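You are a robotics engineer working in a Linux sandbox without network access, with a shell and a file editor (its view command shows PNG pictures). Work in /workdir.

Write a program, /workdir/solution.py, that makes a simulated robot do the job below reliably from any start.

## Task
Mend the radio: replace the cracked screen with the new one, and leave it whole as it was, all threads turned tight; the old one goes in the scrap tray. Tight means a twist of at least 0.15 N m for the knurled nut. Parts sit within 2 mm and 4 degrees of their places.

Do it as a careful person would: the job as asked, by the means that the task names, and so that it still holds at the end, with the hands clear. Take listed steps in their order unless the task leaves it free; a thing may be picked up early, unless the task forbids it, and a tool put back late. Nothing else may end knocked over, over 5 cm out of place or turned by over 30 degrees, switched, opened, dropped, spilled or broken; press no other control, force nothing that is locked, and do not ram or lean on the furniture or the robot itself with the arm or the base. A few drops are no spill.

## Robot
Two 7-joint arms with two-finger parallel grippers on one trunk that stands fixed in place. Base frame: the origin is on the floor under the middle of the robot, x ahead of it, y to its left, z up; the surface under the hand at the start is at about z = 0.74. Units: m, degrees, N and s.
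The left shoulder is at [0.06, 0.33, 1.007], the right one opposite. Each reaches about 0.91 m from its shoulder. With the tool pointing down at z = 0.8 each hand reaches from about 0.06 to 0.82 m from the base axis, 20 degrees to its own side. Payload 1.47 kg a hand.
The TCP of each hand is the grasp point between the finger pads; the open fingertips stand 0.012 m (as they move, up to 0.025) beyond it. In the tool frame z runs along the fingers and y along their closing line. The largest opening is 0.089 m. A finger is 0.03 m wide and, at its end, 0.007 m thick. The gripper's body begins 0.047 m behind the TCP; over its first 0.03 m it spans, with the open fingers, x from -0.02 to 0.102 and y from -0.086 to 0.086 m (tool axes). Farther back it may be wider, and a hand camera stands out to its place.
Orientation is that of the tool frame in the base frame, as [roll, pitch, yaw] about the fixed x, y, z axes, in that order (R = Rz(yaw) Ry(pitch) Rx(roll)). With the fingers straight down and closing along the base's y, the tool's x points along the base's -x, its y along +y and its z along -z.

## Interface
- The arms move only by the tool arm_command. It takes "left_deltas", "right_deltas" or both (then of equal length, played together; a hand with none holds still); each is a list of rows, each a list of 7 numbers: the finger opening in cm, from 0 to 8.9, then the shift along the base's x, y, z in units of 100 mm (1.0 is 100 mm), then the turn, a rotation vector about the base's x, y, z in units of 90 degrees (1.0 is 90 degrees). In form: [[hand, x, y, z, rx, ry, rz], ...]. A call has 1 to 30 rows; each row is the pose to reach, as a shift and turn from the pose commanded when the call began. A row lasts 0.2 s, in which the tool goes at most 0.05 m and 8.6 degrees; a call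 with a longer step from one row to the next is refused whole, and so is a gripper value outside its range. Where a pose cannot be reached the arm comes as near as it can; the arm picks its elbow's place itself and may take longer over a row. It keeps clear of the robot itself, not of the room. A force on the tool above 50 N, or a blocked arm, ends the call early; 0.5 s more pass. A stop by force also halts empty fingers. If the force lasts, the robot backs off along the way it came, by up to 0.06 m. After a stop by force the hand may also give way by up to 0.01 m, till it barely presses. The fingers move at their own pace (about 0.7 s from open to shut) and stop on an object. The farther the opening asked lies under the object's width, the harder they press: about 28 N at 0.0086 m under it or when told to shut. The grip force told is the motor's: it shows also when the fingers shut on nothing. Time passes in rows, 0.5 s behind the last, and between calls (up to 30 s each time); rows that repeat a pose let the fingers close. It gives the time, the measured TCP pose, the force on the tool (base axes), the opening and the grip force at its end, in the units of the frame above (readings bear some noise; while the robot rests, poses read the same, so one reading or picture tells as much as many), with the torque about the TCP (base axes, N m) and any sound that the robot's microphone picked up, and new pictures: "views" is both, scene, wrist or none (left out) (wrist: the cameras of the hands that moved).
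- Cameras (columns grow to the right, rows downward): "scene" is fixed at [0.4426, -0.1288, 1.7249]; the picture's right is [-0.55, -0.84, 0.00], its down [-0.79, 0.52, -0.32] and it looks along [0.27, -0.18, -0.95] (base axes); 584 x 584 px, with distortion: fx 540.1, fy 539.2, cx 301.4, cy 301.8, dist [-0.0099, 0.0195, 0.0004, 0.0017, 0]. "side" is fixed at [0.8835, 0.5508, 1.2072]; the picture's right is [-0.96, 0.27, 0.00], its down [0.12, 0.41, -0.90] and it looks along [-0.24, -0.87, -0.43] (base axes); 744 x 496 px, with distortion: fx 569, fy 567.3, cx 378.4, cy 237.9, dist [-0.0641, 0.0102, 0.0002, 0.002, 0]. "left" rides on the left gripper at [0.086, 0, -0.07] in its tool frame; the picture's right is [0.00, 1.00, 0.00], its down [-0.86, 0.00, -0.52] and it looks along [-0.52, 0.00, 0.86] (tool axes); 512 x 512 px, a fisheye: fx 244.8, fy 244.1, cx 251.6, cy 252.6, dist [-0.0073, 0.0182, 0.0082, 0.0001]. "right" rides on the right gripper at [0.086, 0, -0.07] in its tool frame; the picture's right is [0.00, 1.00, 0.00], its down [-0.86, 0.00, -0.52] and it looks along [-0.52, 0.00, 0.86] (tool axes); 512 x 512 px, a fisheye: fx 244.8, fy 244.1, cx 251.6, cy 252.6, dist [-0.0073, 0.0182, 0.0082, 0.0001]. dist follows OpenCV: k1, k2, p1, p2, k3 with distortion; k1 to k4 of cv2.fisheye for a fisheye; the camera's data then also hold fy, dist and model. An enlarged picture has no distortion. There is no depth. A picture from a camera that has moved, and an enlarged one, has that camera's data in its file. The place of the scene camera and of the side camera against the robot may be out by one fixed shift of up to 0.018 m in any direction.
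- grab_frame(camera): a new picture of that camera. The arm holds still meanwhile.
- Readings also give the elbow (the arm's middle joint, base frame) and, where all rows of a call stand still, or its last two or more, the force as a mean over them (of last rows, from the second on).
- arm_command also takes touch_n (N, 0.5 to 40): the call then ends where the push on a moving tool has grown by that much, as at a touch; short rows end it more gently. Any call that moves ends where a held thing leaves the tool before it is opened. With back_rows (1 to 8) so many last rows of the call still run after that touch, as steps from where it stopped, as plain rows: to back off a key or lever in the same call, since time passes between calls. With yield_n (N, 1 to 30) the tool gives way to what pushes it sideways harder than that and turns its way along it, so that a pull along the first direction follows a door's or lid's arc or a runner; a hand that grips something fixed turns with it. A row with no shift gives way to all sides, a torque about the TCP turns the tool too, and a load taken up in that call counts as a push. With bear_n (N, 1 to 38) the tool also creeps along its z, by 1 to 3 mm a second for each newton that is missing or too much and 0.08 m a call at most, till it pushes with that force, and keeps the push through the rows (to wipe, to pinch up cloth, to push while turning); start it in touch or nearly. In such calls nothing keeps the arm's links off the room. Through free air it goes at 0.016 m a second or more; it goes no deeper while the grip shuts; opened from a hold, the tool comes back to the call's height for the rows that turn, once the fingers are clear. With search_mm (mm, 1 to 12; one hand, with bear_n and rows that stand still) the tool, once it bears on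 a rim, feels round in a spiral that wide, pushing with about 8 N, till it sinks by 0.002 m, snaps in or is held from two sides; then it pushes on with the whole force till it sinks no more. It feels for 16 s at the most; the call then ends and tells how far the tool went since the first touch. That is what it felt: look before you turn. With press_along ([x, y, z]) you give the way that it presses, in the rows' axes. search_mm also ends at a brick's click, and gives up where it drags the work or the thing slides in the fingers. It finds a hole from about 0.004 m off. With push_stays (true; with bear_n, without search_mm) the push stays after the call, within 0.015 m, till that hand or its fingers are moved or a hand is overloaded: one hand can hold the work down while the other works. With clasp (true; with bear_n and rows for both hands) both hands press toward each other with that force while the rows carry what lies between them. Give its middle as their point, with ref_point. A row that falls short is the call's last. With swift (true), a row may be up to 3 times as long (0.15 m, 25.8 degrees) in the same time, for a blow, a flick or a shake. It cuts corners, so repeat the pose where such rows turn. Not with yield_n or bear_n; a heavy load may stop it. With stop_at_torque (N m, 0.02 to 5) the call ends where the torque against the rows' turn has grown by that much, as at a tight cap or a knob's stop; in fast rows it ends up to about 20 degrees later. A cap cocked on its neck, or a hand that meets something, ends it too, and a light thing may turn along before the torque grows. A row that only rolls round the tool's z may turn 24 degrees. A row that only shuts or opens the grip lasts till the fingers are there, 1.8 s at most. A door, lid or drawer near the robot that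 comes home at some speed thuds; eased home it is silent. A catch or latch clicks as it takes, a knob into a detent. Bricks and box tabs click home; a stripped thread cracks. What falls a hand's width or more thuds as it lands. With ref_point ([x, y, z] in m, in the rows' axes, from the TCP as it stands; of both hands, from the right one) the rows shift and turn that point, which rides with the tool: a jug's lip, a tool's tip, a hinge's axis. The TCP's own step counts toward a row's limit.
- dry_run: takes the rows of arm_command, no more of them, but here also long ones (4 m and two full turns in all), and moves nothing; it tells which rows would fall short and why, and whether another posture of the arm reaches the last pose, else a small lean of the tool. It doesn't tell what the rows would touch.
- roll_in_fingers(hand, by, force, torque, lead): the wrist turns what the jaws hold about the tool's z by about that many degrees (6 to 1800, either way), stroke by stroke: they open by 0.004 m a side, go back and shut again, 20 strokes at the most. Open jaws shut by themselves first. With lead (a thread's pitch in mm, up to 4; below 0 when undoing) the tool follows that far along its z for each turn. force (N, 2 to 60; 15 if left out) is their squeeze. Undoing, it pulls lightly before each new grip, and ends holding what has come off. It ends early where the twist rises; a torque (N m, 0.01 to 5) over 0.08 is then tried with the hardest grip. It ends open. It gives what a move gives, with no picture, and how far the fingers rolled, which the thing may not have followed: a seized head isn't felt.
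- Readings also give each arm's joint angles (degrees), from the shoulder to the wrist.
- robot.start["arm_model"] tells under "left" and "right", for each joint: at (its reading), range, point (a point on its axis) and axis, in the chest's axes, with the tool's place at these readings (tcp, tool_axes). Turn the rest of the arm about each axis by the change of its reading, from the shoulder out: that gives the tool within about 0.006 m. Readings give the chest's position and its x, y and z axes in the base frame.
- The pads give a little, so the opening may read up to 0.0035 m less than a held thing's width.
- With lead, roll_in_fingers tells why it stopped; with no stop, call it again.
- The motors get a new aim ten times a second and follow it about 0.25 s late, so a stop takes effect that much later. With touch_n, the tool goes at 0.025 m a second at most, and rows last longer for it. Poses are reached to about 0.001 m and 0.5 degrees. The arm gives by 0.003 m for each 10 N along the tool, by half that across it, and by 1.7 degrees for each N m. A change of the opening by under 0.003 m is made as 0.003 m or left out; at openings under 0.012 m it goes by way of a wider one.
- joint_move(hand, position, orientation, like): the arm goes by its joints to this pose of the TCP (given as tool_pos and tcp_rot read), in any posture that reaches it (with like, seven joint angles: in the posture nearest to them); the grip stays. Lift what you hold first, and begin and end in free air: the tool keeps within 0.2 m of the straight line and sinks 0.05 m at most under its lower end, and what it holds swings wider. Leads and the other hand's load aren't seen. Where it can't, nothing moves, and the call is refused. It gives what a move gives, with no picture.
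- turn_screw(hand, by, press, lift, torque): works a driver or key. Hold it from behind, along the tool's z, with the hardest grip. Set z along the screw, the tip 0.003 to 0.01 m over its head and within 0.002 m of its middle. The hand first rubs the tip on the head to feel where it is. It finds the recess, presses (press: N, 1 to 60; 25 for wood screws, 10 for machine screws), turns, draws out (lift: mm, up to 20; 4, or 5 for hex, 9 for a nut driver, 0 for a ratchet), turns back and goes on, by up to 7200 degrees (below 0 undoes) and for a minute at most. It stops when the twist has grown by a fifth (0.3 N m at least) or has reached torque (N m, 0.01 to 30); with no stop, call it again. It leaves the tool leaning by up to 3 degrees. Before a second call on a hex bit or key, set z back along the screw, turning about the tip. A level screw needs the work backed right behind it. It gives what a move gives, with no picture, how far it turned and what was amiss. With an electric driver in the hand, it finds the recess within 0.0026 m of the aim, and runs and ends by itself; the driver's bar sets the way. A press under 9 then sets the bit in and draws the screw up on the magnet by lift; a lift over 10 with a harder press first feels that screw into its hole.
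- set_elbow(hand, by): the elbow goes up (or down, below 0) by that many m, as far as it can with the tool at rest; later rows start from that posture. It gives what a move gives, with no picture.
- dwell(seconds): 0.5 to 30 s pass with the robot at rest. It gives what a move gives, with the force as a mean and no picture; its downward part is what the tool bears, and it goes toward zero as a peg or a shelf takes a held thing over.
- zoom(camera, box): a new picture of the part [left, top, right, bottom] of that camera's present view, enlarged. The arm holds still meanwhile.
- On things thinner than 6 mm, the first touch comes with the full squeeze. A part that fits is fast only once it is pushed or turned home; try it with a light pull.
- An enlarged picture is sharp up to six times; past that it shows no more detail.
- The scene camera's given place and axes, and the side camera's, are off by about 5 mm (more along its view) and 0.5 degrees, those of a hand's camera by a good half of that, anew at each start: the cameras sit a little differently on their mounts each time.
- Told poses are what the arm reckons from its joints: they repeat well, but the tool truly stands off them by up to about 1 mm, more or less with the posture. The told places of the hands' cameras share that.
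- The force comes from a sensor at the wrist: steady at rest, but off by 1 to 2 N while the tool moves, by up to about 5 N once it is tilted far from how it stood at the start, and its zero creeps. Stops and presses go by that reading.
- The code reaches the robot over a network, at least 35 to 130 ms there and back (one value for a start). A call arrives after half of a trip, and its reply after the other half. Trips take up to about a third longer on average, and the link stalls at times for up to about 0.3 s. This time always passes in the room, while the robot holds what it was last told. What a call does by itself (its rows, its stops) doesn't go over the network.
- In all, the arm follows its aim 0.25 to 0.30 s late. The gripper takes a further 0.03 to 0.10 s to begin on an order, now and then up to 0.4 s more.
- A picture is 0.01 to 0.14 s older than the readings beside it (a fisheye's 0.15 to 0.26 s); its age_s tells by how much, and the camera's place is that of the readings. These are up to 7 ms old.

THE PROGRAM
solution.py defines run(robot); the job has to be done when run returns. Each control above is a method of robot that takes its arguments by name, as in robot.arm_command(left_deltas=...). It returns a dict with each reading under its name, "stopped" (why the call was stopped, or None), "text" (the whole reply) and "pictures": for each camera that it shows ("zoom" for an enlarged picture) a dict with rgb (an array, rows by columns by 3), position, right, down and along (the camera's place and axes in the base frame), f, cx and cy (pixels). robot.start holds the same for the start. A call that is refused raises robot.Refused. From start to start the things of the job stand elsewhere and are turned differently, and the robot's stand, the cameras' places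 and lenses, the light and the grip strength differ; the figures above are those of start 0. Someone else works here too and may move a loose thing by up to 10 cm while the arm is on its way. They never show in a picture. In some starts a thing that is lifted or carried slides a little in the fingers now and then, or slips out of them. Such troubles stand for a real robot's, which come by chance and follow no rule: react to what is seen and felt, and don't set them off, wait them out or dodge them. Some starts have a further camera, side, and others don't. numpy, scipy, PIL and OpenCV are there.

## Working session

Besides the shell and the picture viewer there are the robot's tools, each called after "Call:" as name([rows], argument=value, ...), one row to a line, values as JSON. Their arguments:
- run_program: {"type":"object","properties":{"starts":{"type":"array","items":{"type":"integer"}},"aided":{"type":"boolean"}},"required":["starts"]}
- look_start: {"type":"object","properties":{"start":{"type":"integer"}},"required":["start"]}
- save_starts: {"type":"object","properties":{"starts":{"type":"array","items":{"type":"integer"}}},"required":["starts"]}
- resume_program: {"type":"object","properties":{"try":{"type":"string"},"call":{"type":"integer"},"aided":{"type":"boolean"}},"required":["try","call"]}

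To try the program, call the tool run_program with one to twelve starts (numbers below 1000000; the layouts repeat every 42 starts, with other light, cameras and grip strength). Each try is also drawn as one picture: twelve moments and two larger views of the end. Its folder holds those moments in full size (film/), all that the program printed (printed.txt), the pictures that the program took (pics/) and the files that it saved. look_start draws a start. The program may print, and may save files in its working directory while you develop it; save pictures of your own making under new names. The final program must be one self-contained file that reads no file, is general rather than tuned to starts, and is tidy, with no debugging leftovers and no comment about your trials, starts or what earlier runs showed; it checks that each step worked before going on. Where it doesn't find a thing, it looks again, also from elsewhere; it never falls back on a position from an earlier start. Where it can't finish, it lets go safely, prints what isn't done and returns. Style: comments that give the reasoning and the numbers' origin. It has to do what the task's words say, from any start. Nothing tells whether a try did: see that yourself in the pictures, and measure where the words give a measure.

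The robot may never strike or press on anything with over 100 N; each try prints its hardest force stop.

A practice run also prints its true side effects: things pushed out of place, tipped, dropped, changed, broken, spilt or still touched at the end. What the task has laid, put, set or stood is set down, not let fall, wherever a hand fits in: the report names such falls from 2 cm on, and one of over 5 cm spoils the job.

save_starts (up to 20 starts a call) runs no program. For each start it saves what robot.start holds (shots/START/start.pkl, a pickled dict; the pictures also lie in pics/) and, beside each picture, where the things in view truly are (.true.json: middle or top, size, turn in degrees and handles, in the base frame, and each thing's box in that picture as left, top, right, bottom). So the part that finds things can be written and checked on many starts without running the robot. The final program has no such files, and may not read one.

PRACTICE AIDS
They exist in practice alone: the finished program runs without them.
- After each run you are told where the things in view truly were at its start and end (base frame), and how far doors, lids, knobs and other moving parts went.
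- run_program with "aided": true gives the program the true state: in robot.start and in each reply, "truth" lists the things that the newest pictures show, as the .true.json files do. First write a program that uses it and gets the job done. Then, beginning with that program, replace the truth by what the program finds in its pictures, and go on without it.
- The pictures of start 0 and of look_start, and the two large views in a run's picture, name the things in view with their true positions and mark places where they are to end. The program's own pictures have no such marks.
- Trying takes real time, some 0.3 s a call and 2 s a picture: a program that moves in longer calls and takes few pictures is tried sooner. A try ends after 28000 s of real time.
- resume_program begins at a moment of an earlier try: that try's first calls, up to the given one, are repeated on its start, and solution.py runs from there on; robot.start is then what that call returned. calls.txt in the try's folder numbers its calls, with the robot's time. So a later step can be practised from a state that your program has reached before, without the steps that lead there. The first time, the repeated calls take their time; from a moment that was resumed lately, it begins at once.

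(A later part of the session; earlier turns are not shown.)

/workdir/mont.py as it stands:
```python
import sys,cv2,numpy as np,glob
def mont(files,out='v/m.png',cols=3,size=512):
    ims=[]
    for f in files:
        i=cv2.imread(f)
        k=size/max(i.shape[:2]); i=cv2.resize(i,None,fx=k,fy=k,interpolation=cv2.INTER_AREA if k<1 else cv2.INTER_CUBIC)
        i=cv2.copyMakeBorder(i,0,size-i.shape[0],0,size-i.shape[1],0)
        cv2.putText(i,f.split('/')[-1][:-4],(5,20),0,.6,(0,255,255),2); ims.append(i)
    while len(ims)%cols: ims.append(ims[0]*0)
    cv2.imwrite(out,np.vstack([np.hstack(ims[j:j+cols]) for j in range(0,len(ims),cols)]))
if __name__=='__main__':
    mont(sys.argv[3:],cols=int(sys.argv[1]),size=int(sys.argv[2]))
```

View /workdir/runs/043_start228/film.png

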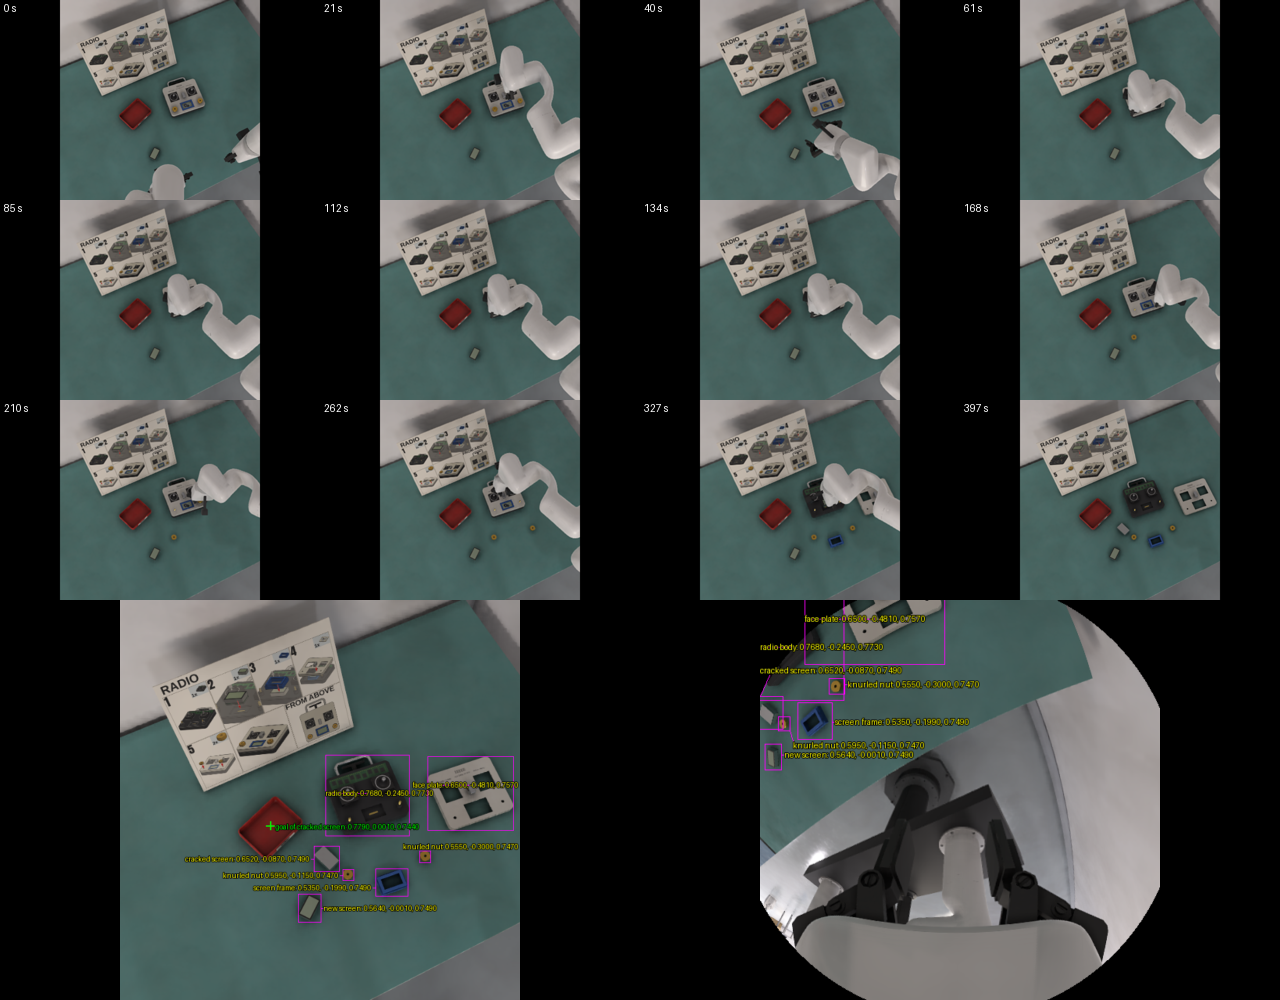

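```bash
cd /workdir && python mont.py 4 380 runs/043_start228/pics/{228,232,234,236,239,241,243,245,247,249,252,254}_zoom.png && cat src/c_job.py
```

```text
# ---------------------------------------------------------------- the things and how they are held

PITCH = 1 * MM
THREAD = 2100  # a nut runs for nearly six turns between its seat and the plain tip of its stud
STROKE = 300  # of the last joint's 350 degrees
TIGHT = 0.2  # N m: the 0.15 asked for, and a third more for the sensor's error
AREA = (0.6, -0.06), (0.4, 0.56)  # middle and half sizes of the table's part in use; a wall stands 0.7 m to the right


class Thing:
    """`pose` is where it was last seen or put, and `spot` a place on the mat that is kept free for it."""

    def __init__(self, name, shape):
        self.name, self.upright, self.shape = name, shape, shape
        self.pose = self.spot = None
        self.fitted = self.lost = False

    @property
    def tumbled(self):
        return self.shape is not self.upright

    def shapes(self):
        return [self.upright, *TUMBLED.get(self.upright, [])] if self.lost else [self.shape]

    def heights(self):
        return [TABLE]


class Part(Thing):
    """A part of the radio. All in mm: its `seat` there, how far over that it first meets its guides (`entry`), and
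    how far over its underside the fingertips stay (`tips`)."""

    def __init__(self, name, shape, seat, entry, tips, fitted=True):
        super().__init__(name, shape)
        self.home, self.entry, self.tips, self.fitted = pose(*np.array(seat) * MM), entry * MM, tips * MM, fitted
        self.turned = 0  # how far a nut is undone

    @property
    def seat(self):
        return self.home @ pose(z=PITCH * np.clip(self.turned, 0, THREAD) / 360)

    @property
    def yaws(self):
        """The camera's directions in the grasps that leave room for the fingers in the radio."""
        return (0, 180) if self.shape.period else range(0, 360, 30)

    def heights(self):
        """Where its underside may be. After a fall, that is also on the loose plate, the radio or its sticks."""
        if self.lost:
            return sorted(TABLE + np.r_[np.array([0, 16, 26, 42, 56]) * MM, self.seat[2, 3]])
        return [TABLE + self.fitted * self.seat[2, 3]]

    def grasp(self, yaw, tilt, aside=0.0):
        """The tool's pose in the part's axes; tilted fingers are raised, since one of their corners dips."""
        tips = max(self.tips, self.shape.size[2] - 30 * MM)
        return pose(yaw=yaw) @ hand(aside, 0, tips + 0.01 * np.sin(np.radians(tilt)), 0, tilt) @ pose(z=-TIP)

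    def width(self, grasp):
        return norm(grasp[:2, 1] * self.shape.size[:2])


class Plate(Part):
    """It is taken by its lug, which stands 4 mm off its middle."""
    yaws = 90, -90

    def grasp(self, yaw, tilt, aside=0.0):
        return pose(y=4 * MM) @ super().grasp(yaw, tilt, aside)

    def width(self, grasp):
        return norm(grasp[:2, 1] * (14, 22)) * MM


class Job:
    def __init__(self, robot):
        self.robot, readings = robot, dict(robot.start)
        self.arms = self.right, self.left = Arm(robot, readings, 'right'), Arm(robot, readings, 'left')
        self.parked = set()
        self.body, self.tray = Thing('radio', BODY), Thing('scrap tray', TRAY)
        self.nuts = [Part(f'{side} nut', NUT, (x, -50, 42), 5, 4) for side, x in (('left', -64), ('right', 64))]
        self.plate = Plate('face plate', PLATE, (0, 0, 26), 13, 20)
        self.frame = Part('screen frame', FRAME, (0, -46, 26), 14, 3)
        self.old = Part('cracked screen', SCREEN, (0, -46, 21), 5, 8)
        self.new = Part('new screen', SCREEN, (0, -46, 21), 5, 8, fitted=False)
        self.parts = [self.plate, self.frame, self.old, self.new, *self.nuts]
        self.things = [self.body, self.tray, *self.parts]
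        self.ground = grid(*AREA, TABLE, 5 * MM)
        self.mat = np.zeros(self.ground.shape[:2], bool)
        for view in (View(robot.start['pictures']['scene']), self.right.first_view, self.left.first_view):
            self.note_mat(view)

    # ------------------------------------------------------------ room to work

    def park(self, arm):
        """Takes the hand up and aside, out of the other's way and of the scene camera's view of the things."""
        if arm not in self.parked:
            place = 0.33, 0.45 * arm.sense, 1.05
            arm.go(hand(*place, arm.outward(pose(*place)) + np.clip(arm.sense * arm.wrist, -140, 140)))
            self.parked.add(arm)

    def use(self, arm):
        self.park(self.left if arm is self.right else self.right)
        self.parked.discard(arm)
        return arm

    def note_mat(self, view):
        self.mat |= view.colours(self.ground) == 'mat'
        return view

    def away_from(self, T):
        return norm((self.ground - T[:3, 3])[..., :2], axis=-1)

    def free_spot(self, part, near, usable):
        """The place nearest to `near` with bare mat round it, of those that are usable.

        There must be room for the part and for the open fingers (5.5 cm). It should be 3 cm more, or 14 cm where the
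        hand lies down to turn a part over: each cm less counts as 10 cm of way."""
        mat = cv2.medianBlur(self.mat.astype(np.uint8), 3)
        room = cv2.distanceTransform(np.pad(mat, 1), cv2.DIST_L2, 5)[1:-1, 1:-1] * 5 * MM
        for thing in self.things:
            for T in (None if thing.fitted else thing.pose, thing.spot):
                if thing is not part and T is not None:
                    room = np.minimum(room, self.away_from(T) - thing.shape.radius)
        least = max(part.shape.radius, 0.055)
        want = 0.14 if part.tumbled else least + 0.03
        cost, enough = self.away_from(near) + 10 * np.maximum(want - room, 0), room > least
        for place in self.ground[enough][cost[enough].argsort()]:
            if usable(pose(*place)):
                return pose(*place)
        raise Trouble(f'there is no free place for the {part.name}')

    # ------------------------------------------------------------ finding things

    def twin_at(self, view, thing, T):
        """Whether the line of sight to T passes through the known place of the other nut or screen."""
        ray = (T - view.camera)[:3, 3]
        return any(other is not thing and other.upright is thing.upright and other.pose is not None
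                   and norm(np.cross((other.pose - T)[:3, 3], ray)) < thing.upright.size[2] * norm(ray)
                   for other in self.parts)

    def sight(self, arm, thing, guess, half):
        """Fits the thing within `half` of the guess, in an enlarged picture from where the hand is.

        Returns the share of its edges that were found and its pose, and notes which way up it lies."""
        view, fits = arm.view(thing.shape, guess, half), dict.fromkeys(thing.shapes(), (0.0, guess))

        def consider(shape, support, T):
            mistaken = self.twin_at(view, thing, T) or thing is self.new and shape is SCREEN and cracked(view, T)
            if not mistaken and T[2, 3] > TABLE - 0.015:  # a true fit may come out somewhat under the table, no more
                fits[shape] = best_of([fits[shape], (support * shape.trust, T)])

        def try_level(heights):
            for z, shape in product(heights, thing.shapes()):
                consider(shape, *recognise(view, shape, level(guess, z), half))

        try_level(thing.heights()[:1])
        if thing.lost and best_of(fits.values())[0] <= SURE:  # it is not on the mat, and may lean on something
            try_level(thing.heights()[1:])
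            if best_of(fits.values())[0] < 0.95:  # the tilt of a small thing is unsure by up to 10 degrees from here
                for shape, T in [(thing.shape, guess), *((shape, T) for shape, (_, T) in fits.items())]:
                    consider(shape, *fit_askew(view, shape, T, 10))
        thing.shape = max(fits, key=lambda shape: fits[shape][0])
        return fits[thing.shape]

    def suggested(self, view, thing, centre, half):
        """Places in a wide picture that have the thing's colour and outline, and that pass a look from afar.

        The hand doesn't go near them before that, as some are drawings on the instruction sheet, which it could hit."""
        self.note_mat(view)
        roughs = [rough for z, shape in product(thing.heights()[::2], thing.shapes())
                  for rough in candidates(view, shape, z, centre, half, 4)]
        tried = []
        for score, rough in sorted(roughs, key=lambda found: -found[0]):
            if score > 0.25 and not self.twin_at(view, thing, rough) and all(distance(rough, T) > 0.04 for T in tried):
                tried.append(rough)
                self.use(self.right).go(self.right.vantage(rough))
                support, T = self.sight(self.right, thing, rough, 0.04)
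                if support > LIKELY:
                    yield T

    def guesses(self, thing):
        """Where the thing may be: where it was, within a good 10 cm of that, and then anywhere on the table."""
        arm = self.right
        if thing.pose is not None:
            last = level(thing.pose, np.median(thing.heights()))
            yield last
            self.use(arm).go(arm.vantage(last))
            yield from self.suggested(arm.view(), thing, last[:2, 3], (0.14, 0.14))
        for each in self.arms:
            self.park(each)
        yield from self.suggested(View(self.robot.grab_frame(camera='scene')['pictures']['scene']), thing, *AREA)
        for middle in product((0.7, 0.45), (-0.45, -0.1, 0.25)):
            self.use(arm).go(arm.vantage(pose(*middle, TABLE)))
            yield from self.suggested(arm.view(), thing, middle, (0.2, 0.22))

    def look(self, thing, T):
        """Looks closely at where the thing is thought to be. Returns its pose, or None if it isn't there.

        A thing that shows over 1 cm off may be cut by the picture's edge, and is looked at again."""
        for _ in range(3):
            arm = next((arm for arm in self.arms if arm.viewpoint(thing.shape, T) is not None), None)
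            if arm is None:
                break
            self.use(arm).go(arm.viewpoint(thing.shape, T))
            guess, (support, T) = T, self.sight(arm, thing, T, 0.03)
            if support < LIKELY / 2:
                break
            if distance(T, guess) < 0.01:
                return T if support > (SURE if thing in self.nuts else LIKELY) else None  # a nut has few edges
        return None

    def find(self, thing):
        for guess in self.guesses(thing):
            T = self.look(thing, guess)
            if T is not None:
                thing.pose = T
                return T
        if thing is self.plate and not any(nut.fitted for nut in self.nuts):  # nothing holds it in its seat
            thing.fitted = False
        thing.lost = thing in self.parts and not thing.fitted  # it may have been knocked over
        raise Trouble(f'the {thing.name} is nowhere to be seen')

    def radio_face(self):
        """What shows of the radio, and where that sits on its body."""
        return (self.plate, self.plate.seat) if self.plate.fitted else (self.body, np.eye(4))

    def place_radio(self, T):
        self.body.pose = T
        for part in self.parts:
            if part.fitted:
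                part.pose = T @ part.seat

    def find_radio(self):
        face, seat = self.radio_face()
        self.place_radio(self.find(face) @ inv(seat))

    def locate(self, part):
        if part.fitted:
            self.find_radio()
        else:
            self.find(part)

    def confirm(self, arm, thing):
        """The thing's pose measured once more, from where the hand hovers: someone may have moved it meanwhile.

        The hand and its load shade and hide much of it from there, so less than half of its edges will do."""
        view = arm.view(thing.shape, thing.pose)
        measure = partial(fit_askew, doubt=5) if thing.lost and not thing.tumbled else refit
        support, T = measure(view, thing.shape, thing.pose)
        if support < 0.45:
            raise Trouble(f'the {thing.name} is not where it should be')
        return T

    def confirm_radio(self, arm):
        face, seat = self.radio_face()
        self.place_radio(self.confirm(arm, face) @ inv(seat))

    def calibrate(self):
        """Finds the radio, and from four pictures of it the true seat of the right hand's camera."""
        self.find_radio()
        arm, sightings, plate = self.use(self.right), [], level(self.plate.pose, *self.plate.heights())
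        outward = arm.outward(plate)
        for turn, back in ((-110, 0), (0, 0.06), (0, 0), (110, 0)):
            places = [moved(hand(*plate[:3, 3], outward + turn), apply(pose(yaw=outward), [-more, 0, 0.15]))
                      for more in back + np.arange(0, 0.2, 0.01)]
            arm.go(next(filter(arm.reaches, places), places[-1]))
            view = arm.view(PLATE, plate)
            _, rough = fit(view, PLATE, plate, UNTILTED, (8, 6, 4))
            support, seen = fit(view, PLATE, rough, (5, 5, 5, 1, 1, 1), NEAR)
            if support < LIKELY:
                raise Trouble('the radio is not where it should be')
            sightings.append((view.camera, seen))
            self.note_mat(arm.view())
        mount, misfit = camera_seat(sightings, plate[2, 3])
        if misfit > 5:
            raise Trouble('the pictures of the radio disagree')
        arm.mount = mount

    def survey(self):
        """Finds the other things, and keeps the nearest large place for the face plate before the nuts take it."""
        self.find(self.tray)
        self.find(self.new)
        turn = pose(yaw=yaw_of(self.body.pose))
        self.plate.spot = self.free_spot(self.plate, self.body.pose,
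                                         lambda T: bool(self.grasps(self.right, self.plate, [T @ turn], 0)))

    # ------------------------------------------------------------ taking and setting down

    @staticmethod
    def grasps(arm, part, places, most_tilt, turns=(0,), asides=(0,)):
        """The grasps with which the arm reaches the part at all these places, the least tilted and turned first."""
        ahead = arm.outward(places[0]) - yaw_of(places[0])
        options = (part.grasp(yaw + turn, tilt, aside * MM)
                   for tilt, aside, turn in product(range(0, most_tilt + 1, 5), asides, turns)
                   for yaw in sorted(part.yaws, key=lambda yaw: abs(wrap(yaw + turn - ahead))))
        return [grasp for grasp in options if all(arm.serves(grasp, T) for T in places)]

    def clashes(self, part, grasp):
        """How many points of other things the hand would come down on by over 3 mm, or shut on, at a loose part."""
        if part.fitted:
            return 0
        tops = np.concatenate([apply(thing.pose, thing.shape.tops) for thing in self.things
                               if thing is not part and thing.pose is not None])
        tops = tops[norm(tops - part.pose[:3, 3], axis=1) < 0.15]
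        walls = np.concatenate([tops - depth * MM * UP for depth in range(3, 60, 8)])  # a tilted hand sweeps them
        walls = walls[walls[:, 2] > TABLE + 8 * MM]
< truncated lines 308-368 >
... set_aside(self, arm):
        part, grasp = arm.part, inv(arm.held)
        turn = pose(yaw=yaw_of(arm.tool @ arm.held))
        near = arm.tool if part.spot is None else part.spot
        self.set_down(arm, self.free_spot(part, near, lambda T: arm.serves(grasp, T @ turn)) @ turn)

    def relay(self, part, taker, near, wanted=lambda T: True):
        """Lays the part at a wanted place where `taker` gets it with an upright hand, as near to `near` as may be."""
        arm = self.pick_anyhow(part)
        grasp = inv(arm.held)

        def lying(T):
            T = T @ pose(yaw=taker.outward(T) - part.yaws[0])
            return min((T, T @ pose(yaw=180)), key=lambda P: abs(wrap(yaw_of(P @ grasp) - arm.outward(P))))

        def usable(T):
            beyond = moved(lying(T), apply(pose(yaw=taker.outward(T)), [5 * MM, 0, 0]))  # it may come to lie there
            return wanted(T) and arm.serves(grasp, lying(T)) and bool(self.grasps(taker, part, [lying(T), beyond], 0))

        self.set_down(arm, lying(self.free_spot(part, near, usable)))
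        self.find(part)

    def turn_over(self, part):
        """Gives a tumbled part a quarter turn, or first lays it where the hand can do that.

        The fingers take it pointing 50 degrees ahead and set it down pointing 35 degrees back: that keeps the wrist
        over the radio's height and the camera 1 cm off the table. The part rocks the last 5 degrees by itself."""
        arm, (length, _, height) = self.right, part.shape.size

        def in_range(T):  # both tilts are reached from here
            return 0.45 < norm((T - arm.shoulder)[:2, 3]) < 0.53

        def off_course(yaw):
            return abs(wrap(yaw_of(part.pose) + yaw - arm.outward(part.pose)))

        spot, yaw = self.free_spot(part, part.pose, in_range), min(part.yaws, key=off_course)
        if distance(part.pose, spot) > 0.03 or off_course(yaw) > 20:
            self.relay(part, arm, spot, in_range)
            return
        # The fingers are 30 mm wide. So placed, one corner passes 2 mm over the mat at first, and the other one
        # meets the mat after the turn while the part is within 4 mm of it.
        grasp = pose(yaw=yaw) @ hand(length / 2 - 4.5 * MM, 0, max(13.5 * MM, height / 2), 0, 50) @ pose(z=-TIP)
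        self.pick(arm, part, grasp)
        self.set_down(arm, hand(*spot[:2, 3], TABLE + 8 * MM, arm.outward(spot), -35) @ pose(z=-TIP) @ arm.held)

    def in_tray(self, T):
        """Whether T lies over the tray's floor (124 x 94 mm), with room for half a small part round it."""
        return (abs(apply(inv(self.tray.pose), T[:3, 3])) < [0.052, 0.037, TRAY.size[2] / 2]).all()

    def rescue(self, part):
        """Finds a part that has fallen, and handles it till it shows upright on the mat or on its own stud."""
        if part in self.nuts:  # on its stud it may be fast already, and would take the radio along
            self.find_radio()
        for _ in range(8):  # three quarter turns at most, and the part may have to be laid anew for each
            T = self.find(part)
            if part.tumbled:
                self.turn_over(part)
                continue
            on_mat = T[2, 3] < TABLE + 2.5 * MM and lean(T, np.eye(4)) < 5 and not self.in_tray(T)
            on_stud = part in self.nuts and self.plate.fitted and distance(T, self.body.pose @ part.seat) < 4 * MM
            if on_mat or on_stud:
                part.fitted, part.lost = on_stud, False
                return
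            self.set_aside(self.pick_anyhow(part))
            part.lost = True
        raise Trouble(f'the {part.name} does not come to lie upright')

    def free_hands(self):
        for arm in self.arms:
            if arm.part:
                self.set_aside(arm)
            elif arm.opening == 0:
                arm.open()

    def recover(self):
        """Brings about the state that every step begins from: empty hands, and each part in its seat or on the mat."""
        self.free_hands()
        for part in self.parts:
            if part.lost:
                self.rescue(part)

    # ------------------------------------------------------------ the nuts

    def on_nut(self, nut, yaw):
        return self.body.pose @ nut.seat @ nut.grasp(yaw - yaw_of(self.body.pose), 0)

    def grip_nut(self, nut, wrist):
        """Takes a nut on its stud, with the last joint wound to this angle so that a whole stroke is free."""
        self.find_radio()
        arm = self.use(self.right)
        arm.open_for(NUT.size[0])
        arm.go(arm.above(self.on_nut(nut, arm.outward(nut.pose))))
        arm.wind(wrist)
        self.confirm_radio(arm)
        tool = self.on_nut(nut, yaw_of(arm.aim))
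        arm.go(arm.above(tool))
        if not arm.lower(tool, 5, 5 * MM):
            raise Trouble(f'something is in the way of the fingers at the {nut.name}')
        arm.shut_on(nut)
        return arm

    def regrip(self, arm, nut, degrees):
        """Rolls back for another stroke, and follows the nut along its thread."""
        arm.open()
        arm.roll(degrees)
        arm.move(self.on_nut(nut, yaw_of(arm.aim)))
        arm.shut_on(nut)

    @staticmethod
    def lift_nut(arm, nut):
        nut.turned, nut.pose = THREAD, arm.tool @ inv(nut.grasp(0, 0))
        arm.hold(nut)
        arm.wind(0)

    def unscrew(self, nut):
        if not nut.fitted:
            return
        arm = self.grip_nut(nut, 140)
        for _ in range(2 * THREAD // STROKE):
            arm.roll(STROKE)
            nut.turned += STROKE
            if nut.turned >= THREAD and not arm.tug():
                self.lift_nut(arm, nut)
                self.set_aside(arm)
                return
            self.regrip(arm, nut, -STROKE)
        raise Trouble(f'the {nut.name} does not come off')

    def catch_thread(self, arm, nut):
        """The first stroke, under a light push since the shutting fingers lift a loose nut by up to 2 mm."""
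        arm.lower(moved(arm.aim, -4 * MM * UP), 3, 2 * MM)
        arm.rise(-MM)
        arm.roll(-STROKE)
        if not arm.tug():
            self.lift_nut(arm, nut)
            raise Trouble(f'the {nut.name} did not catch its thread')
        nut.turned = THREAD - STROKE
        self.regrip(arm, nut, STROKE)

    def screw_on(self, nut):
        """Runs the nut down till the twist rises, then goes on in small steps and reads the twist at rest each time."""
        self.install(self.plate)
        self.install(nut)
        arm = self.grip_nut(nut, -140)
        if nut.turned >= THREAD:
            self.catch_thread(arm, nut)
        room, firm, feel = STROKE, 0, 0
        while firm < 2:
            if nut.turned < -3 * STROKE:
                nut.turned = 0
                raise Trouble(f'the {nut.name} does not come tight')
            if room < 6:
                self.regrip(arm, nut, STROKE - room)
                room = STROKE
            before = yaw_of(arm.aim)
            if feel:  # a stop comes late and lets the twist off; 8 steps take that up again, or show it was false
                arm.roll(-6)
                twist = arm.read('moment')[2] - arm.idle_twist
                firm += twist >= TIGHT
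                feel = 8 if twist > TIGHT / 2 else feel - 1
            elif arm.roll(-room, 23.9 if nut.turned > 3 * STROKE else 12, stop_at_torque=TIGHT):
                feel = 8
            turn = (before - yaw_of(arm.aim) + 20) % 360 - 20
            room, nut.turned = room - turn, nut.turned - turn
        arm.open()
        if nut.turned > 3 * STROKE:  # the thread may catch up to a turn early or late, but no more
            self.unscrew(nut)
            raise Trouble(f'the {nut.name} jammed on its way down')

    # ------------------------------------------------------------ the other parts

    def remove(self, part):
        if part.fitted:
            self.find_radio()
            self.set_aside(self.pick_anyhow(part))

    def bin_place(self, arm, grasp):
        """How the screen is to lie on the tray's floor, 4 mm up, so that the hand points straight out from its arm."""
        return pose(*self.tray.pose[:2, 3], TABLE + 4 * MM, arm.outward(self.tray.pose) - yaw_of(grasp))

    def bin_grasp(self, arm):
        """A clear grasp that gets the cracked screen into the tray, or None. In the radio there is no room to tilt."""
        screen = self.old
        return next((grasp for grasp in self.grasps(arm, screen, [screen.pose], 0 if screen.fitted else 55)
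                     if arm.serves(grasp, self.bin_place(arm, grasp)) and not self.clashes(screen, grasp)), None)

    def scrap(self):
        screen, tray = self.old, self.tray
        self.find(tray)
        self.locate(screen)
        if self.in_tray(screen.pose):
            return
        # The right hand gets 0.72 m out with little tilt; beyond that the nearer arm carries it.
        arm = min(self.arms, key=lambda arm: max(distance(arm.shoulder, tray.pose), 0.72))
        if self.bin_grasp(arm) is None or screen.fitted and arm is self.left:
            self.relay(screen, arm, tray.pose)
        grasp = self.bin_grasp(arm)
        if grasp is None:
            raise Trouble('the scrap tray is out of reach')
        self.pick(arm, screen, grasp)
        arm.go(arm.above(self.bin_place(arm, inv(arm.held)) @ inv(arm.held)))
        tray.pose = self.confirm(arm, tray)
        self.set_down(arm, self.bin_place(arm, inv(arm.held)))
        if not self.in_tray(self.find(screen)):
            raise Trouble('the cracked screen does not show in the tray')
        screen.lost = False

    def fitting_grasp(self, part):
        """A clear grasp for the right hand and the part's place in the radio's axes, turned least; or None.

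        The hand stays upright so as to clear the sticks; only the plate's high lug allows some tilt."""
        places = [part.seat @ pose(yaw=yaw) for yaw in range(0, 360, part.shape.period or 30)]
        places.sort(key=lambda place: angle(self.body.pose @ place, part.pose))
        for place in places:
            for grasp in self.grasps(self.right, part, [part.pose, self.body.pose @ place], 15 * (part is self.plate)):
                if not self.clashes(part, grasp):
                    return grasp, place
        return None

    def install(self, part):
        if part.fitted:
            return
        arm = self.right
        self.find_radio()
        self.find(part)
        if self.fitting_grasp(part) is None:
            self.relay(part, arm, self.body.pose)
        choice = self.fitting_grasp(part)
        if choice is None:
            raise Trouble(f'the hand cannot take the {part.name} to its seat')
        grasp, place = choice
        self.pick(arm, part, grasp)

        # The seats leave about 0.5 mm of play, which is also the arm's scatter: after a miss, it tries all round.
        for shift in [STILL, *(apply(arm.tool @ pose(yaw=yaw), [MM, 0, 0]) - arm.tool[:3, 3]
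                               for yaw in (180, 0, 120, -120, 60, -60))]:
            if self.insert(arm, place, shift):
                break
        else:
            raise Trouble(f'the {part.name} does not go into its seat')
        arm.let_go()

        # Till it has been seen in its seat, it counts as fallen.
        part.pose, part.lost = self.body.pose @ place, True
        arm.move(arm.above(arm.aim), step=0.02)
        seen = self.confirm(arm, part)
        if distance(seen, part.pose) > 3 * MM or lean(seen, part.pose) > (10 if part in self.nuts else 4):
            raise Trouble(f'the {part.name} does not sit in its seat')
        part.fitted, part.lost = True, False

    def insert(self, arm, place, shift):
        """Measures the radio and the held part, and lowers that into its place. Returns whether it went home."""
        part = arm.part
        hover = arm.above(self.body.pose @ place @ inv(arm.held))
        arm.go(hover @ pose(-0.1 * (part is self.plate)))  # the plate would hide the radio
        self.confirm_radio(arm)
        seat = moved(self.body.pose @ place, shift)
        arm.go(arm.above(seat @ inv(arm.held)))
        if not self.measure_hold(arm):
            raise Trouble(f'the {part.name} cannot be made out in the fingers')
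        tool = seat @ inv(arm.held)
        arm.go(arm.above(tool))
        arm.feel_down(tool, part.entry + 4 * MM, 3)

        # A chamfer feels like a rim at first, but gives way to a push: 4 mm of the arm's give make about 6 N.
        last, left = np.inf, (arm.tool - tool)[2, 3]
        while 2 * MM < left < min(last - MM, part.entry + 3 * MM):
            arm.move(moved(tool, UP * max(left - 4 * MM, 0)), step=MM, rest=2)
            if part is self.plate and (arm.tool - tool)[2, 3] > left - MM:  # the frame has play: it may catch the rim
                arm.rub()
            last, left = left, (arm.tool - tool)[2, 3]
        if left <= 2 * MM:
            return True
        arm.move(moved(arm.aim, UP * (arm.tool - arm.aim)[2, 3]))
        return part in self.nuts and arm.tug()  # one that has slid down in the fingers is home sooner

    # ------------------------------------------------------------ the whole job

    def steps(self):
        yield 'find the radio', self.calibrate
        yield 'find the scrap tray and the new screen', self.survey
        for nut in self.nuts:
            yield f'unscrew the {nut.name}', partial(self.unscrew, nut)
        for part in (self.plate, self.frame):
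            yield f'take out the {part.name}', partial(self.remove, part)
        yield 'put the cracked screen in the scrap tray', self.scrap
        for part in (self.new, self.frame, self.plate):
            yield f'fit the {part.name}', partial(self.install, part)
        for nut in self.nuts:
            yield f'screw the {nut.name} on tight', partial(self.screw_on, nut)
        yield 'see that the cracked screen still lies in the tray', self.scrap

    def attempt(self, name, *actions):
        """Does the actions in turn, and begins again after trouble, up to 8 times. Returns whether they got done."""
        for _ in range(8):
            try:
                for action in actions:
                    action()
                return True
            except (Trouble, self.robot.Refused) as trouble:
                print(f'{name}: {trouble}')
        return False

    def withdraw(self, arm):
        """Parks the arm. What it could not set aside, it first lowers onto whatever is under it."""
        if arm.part:
            arm.lower(moved(arm.aim, UP * (TABLE - arm.aim[2, 3])), 3, 2 * MM)
            arm.let_go()
        self.park(arm)


def run(robot):
    job = Job(robot)
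    steps = list(job.steps())
    while steps and job.attempt(steps[0][0], job.recover, steps[0][1]):
        print(f'done: {steps.pop(0)[0]}')
    job.attempt('free the hands', job.free_hands)
    for arm in job.arms:
        job.attempt(f'take the {arm.side} hand away', partial(job.withdraw, arm))
    print('not done: ' + '; '.join(name for name, _ in steps) if steps else 'the radio is mended')
```

View /workdir/v/m.png

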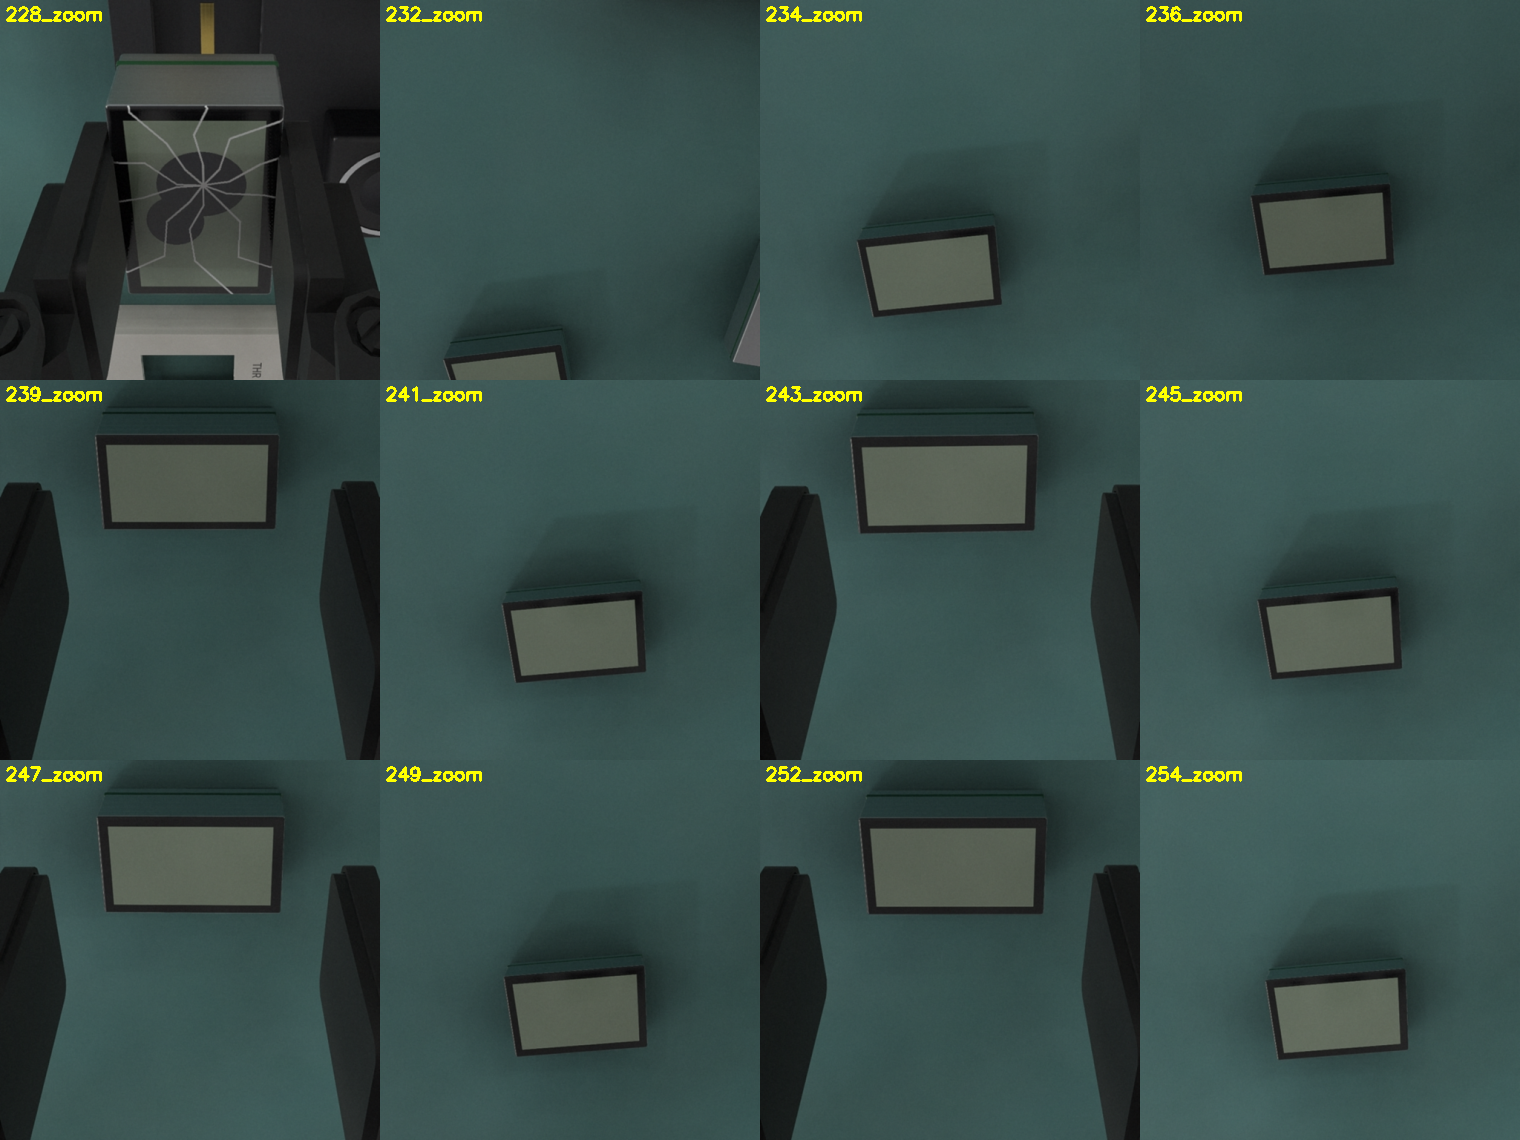

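```bash
cd /workdir && sed -n 300,372p src/c_job.py; cat dev/sights.py; cat dev/tight.py
```

```text
        """How many points of other things the hand would come down on by over 3 mm, or shut on, at a loose part."""
        if part.fitted:
            return 0
        tops = np.concatenate([apply(thing.pose, thing.shape.tops) for thing in self.things
                               if thing is not part and thing.pose is not None])
        tops = tops[norm(tops - part.pose[:3, 3], axis=1) < 0.15]
        walls = np.concatenate([tops - depth * MM * UP for depth in range(3, 60, 8)])  # a tilted hand sweeps them
        walls = walls[walls[:, 2] > TABLE + 8 * MM]
        return sum((abs(apply(inv(T), walls) - (low + high) / 2) < (high - low) / 2).all(1).sum()
                   for room in (0, ROOM) for T, low, high in hand_boxes(part.pose @ grasp, part.width(grasp) + room))

    def pick(self, arm, part, grasp):
        self.use(arm).open_for(part.width(grasp))
        arm.go(arm.above(part.pose @ grasp))

        # Distance is what a camera tells worst, so the part is taken where the line of sight meets its known height.
        seen = self.confirm(arm, part)
        ray, height = (seen - arm.camera)[:3, 3], max(part.pose[2, 3], TABLE) if part.lost else part.heights()[0]
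        part.pose = moved(seen, ray * (height - seen[2, 3]) / ray[2])
        if arm is self.left and not part.lost:  # that camera is not calibrated, so the difference is its own error
            arm.mount = inv(arm.tool @ CAMERA) @ moved(arm.camera, (part.pose - seen)[:3, 3])
        arm.go(arm.above(part.pose @ grasp))
        if not arm.lower(part.pose @ grasp, 5, 5 * MM):
            raise Trouble(f'something is in the way of the fingers at the {part.name}')
        arm.shut_on(part)
        arm.hold(part)
        self.measure_hold(arm)

    def pick_anyhow(self, part):
        """Picks the part up with whichever hand and grasp clears the other things best. Returns that arm.

        Beside another thing, it may take the part by its other sides, or 8 mm off the middle of the 30 mm wide pads."""
        ways = () if part.fitted else ((0, 90), (0, -8, 8))
        options = [(arm, grasp) for most_tilt, arm in product((20, 55), self.arms)
                   for grasp in self.grasps(arm, part, [part.pose], most_tilt, *ways)]
        if not options:
            raise Trouble(f'the {part.name} is out of reach')
        arm, grasp = min(options, key=lambda option: self.clashes(part, option[1]))
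        self.pick(arm, part, grasp)
        return arm

    @staticmethod
    def measure_hold(arm):
        """Measures how the part lies in the fingers, since it may have slid. Returns whether that worked."""
        if arm.part.tumbled:  # those outlines are too rough to tell a tilt by
            return False
        shape, expected = arm.part.shape, arm.tool @ arm.held
        doubt = np.degrees(0.8 * MM / shape.radius)  # a fit is good for that much at the corners
        support, T = fit_askew(arm.view(shape, expected, past_part=False), shape, expected, doubt)
        if support > LIKELY:
            arm.held = inv(arm.tool) @ T
        return support > LIKELY

    def set_down(self, arm, T):
        part = arm.part
        arm.go(arm.above(T @ inv(arm.held)))
        sure = self.measure_hold(arm)
        tool = T @ inv(arm.held)
        arm.go(arm.above(tool))
        arm.feel_down(tool, 12 * MM, 2.5)
        part.spot = None
        if sure and arm.tool[2, 3] > tool[2, 3] + 10 * MM:  # more than it slides, and less than any thing's height
            self.mat[self.away_from(T) < part.shape.radius] = False
            raise Trouble(f'the {part.name} met something on its way down')
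        arm.let_go()
        part.pose, part.lost = T, not sure
        arm.move(arm.above(arm.aim), step=0.02)

    def set_aside(self, arm):
        part, grasp = arm.part, inv(arm.held)
        turn = pose(yaw=yaw_of(arm.tool @ arm.held))
        near = arm.tool if part.spot is None else part.spot
        self.set_down(arm, self.free_spot(part, near, lambda T: arm.serves(grasp, T @ turn)) @ turn)
# replays the looks at lost parts of a run through the present sight()
import sys,re,pickle,glob,time; sys.path[:0]=['/workdir/src']
import numpy as np, cv2
import all as S
from all import *
NAMES={id(v):k for k,v in vars(S).items() if isinstance(v,Shape)}
NAMES.update({id(t):NAMES[id(k)]+('_flip','_edge','_end')[i] for k,ts in TUMBLED.items() for i,t in enumerate(ts)})
def load(f):
    d=pickle.load(open(f,'rb')); p=dict(d['picture'],rgb=cv2.imdecode(d['png'],1))
    return View(p,d['camera'],d['mat'],d['blockers'])
def P(s):
    a=[float(x) for x in s.replace('|','').split()]; return pose(*np.array(a[:3])/1000,a[5],a[4],a[3])
def show(T): return '(%.0f %.0f %.0f | %.0f %.0f %.0f)' % (*(T[:3, 3] * 1000), *Rotation.from_matrix(T[:3, :3]).as_euler('xyz', degrees=True))
def replay(run,only=None):
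    pics={}
    for l in open(f'runs/{run}/log.txt'):
        m=re.search(r'(recog|askew) (\w+) (?:ranked|try_level|sight)\S* \(([^)]*)\) d \(([^)]*)\) q (\S+) pic (\d+)',l)
        if m: pics.setdefault(int(m[6]),[]).append(m)
    for n,ms in pics.items():
        if len(ms)<2 or only and n not in only: continue
        base=ms[0][2].split('_')[0]
        job=Job.__new__(Job)
        t=dict(NUT=Part('n',NUT,(64,-50,42),5,4),PLATE=Plate('p',PLATE,(0,0,26),13,20),FRAME=Part('f',FRAME,(0,-46,26),14,3),SCREEN=Part('s',SCREEN,(0,-46,21),5,8))[base]
        t.lost=True; t.fitted=False; job.parts=[t]; job.new=None
        v=load(f'runs/{run}/v{n:04d}.pkl')
        class A:
            def view(s,*a): return v
        g=P(ms[0][3])@inv(P(ms[0][4]))
        ask=[m for m in ms if m[1]=='askew'] or ms
        old=max(ask,key=lambda m:float(m[5]))
        t0=time.time(); q,T=job.sight(A(),t,g,0.03)
        print(run[-3:],n,'old',old[2],show(P(old[3])),old[5],'new',NAMES[id(t.shape)],show(T),'%.2f'%q,'%.1fs'%(time.time()-t0),'' if old[2]==NAMES[id(t.shape)] and distance(T,P(old[3]))<.004 else '<<<',flush=True)
if __name__=='__main__':
    replay(sys.argv[1],[int(a) for a in sys.argv[2:]])

def run(robot):
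    start = dict(robot.start); start['pictures'] = {}
    for c in ('scene', 'right', 'left'):
        start['pictures'][c] = robot.grab_frame(camera=c)['pictures'][c]
    R = _Robot(robot); R.start = start
    job = Job(R)
    job.calibrate()
    def truth(nut):
        t = robot.grab_frame(camera='right')['truth']
        t = t if isinstance(t, list) else t['things']
        def mid(x): return np.array(x['centre'])
        n = min((x for x in t if 'nut' in x['name']), key=lambda x: norm(mid(x) - nut.pose[:3, 3]))
        p = next((x for x in t if 'plate' in x['name']), None)
        key = next(k for k in n if 'turn' in k or 'yaw' in k)
        return round(float(wrap(n[key] - p[key])), 1)
    for nut in job.nuts:
        arm = job.grip_nut(nut, -60)
        out = [(0.0, truth(nut))]
        for i in range(8):
            arm.roll(-1.0)
            out.append((round(arm.read('moment')[2] - arm.idle_twist, 2), truth(nut)))
        print('RESULT tighten (twist, nut angle to plate)', nut.name, out)
        arm.open(); arm.shut_on(nut)
        out = [(0.0, truth(nut))]
        for i in range(12):
            arm.roll(1.0)
            out.append((round(arm.read('moment')[2] - arm.idle_twist, 2), truth(nut)))
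        print('RESULT undo', nut.name, out)
        arm.open()
    job.park(job.right)
```

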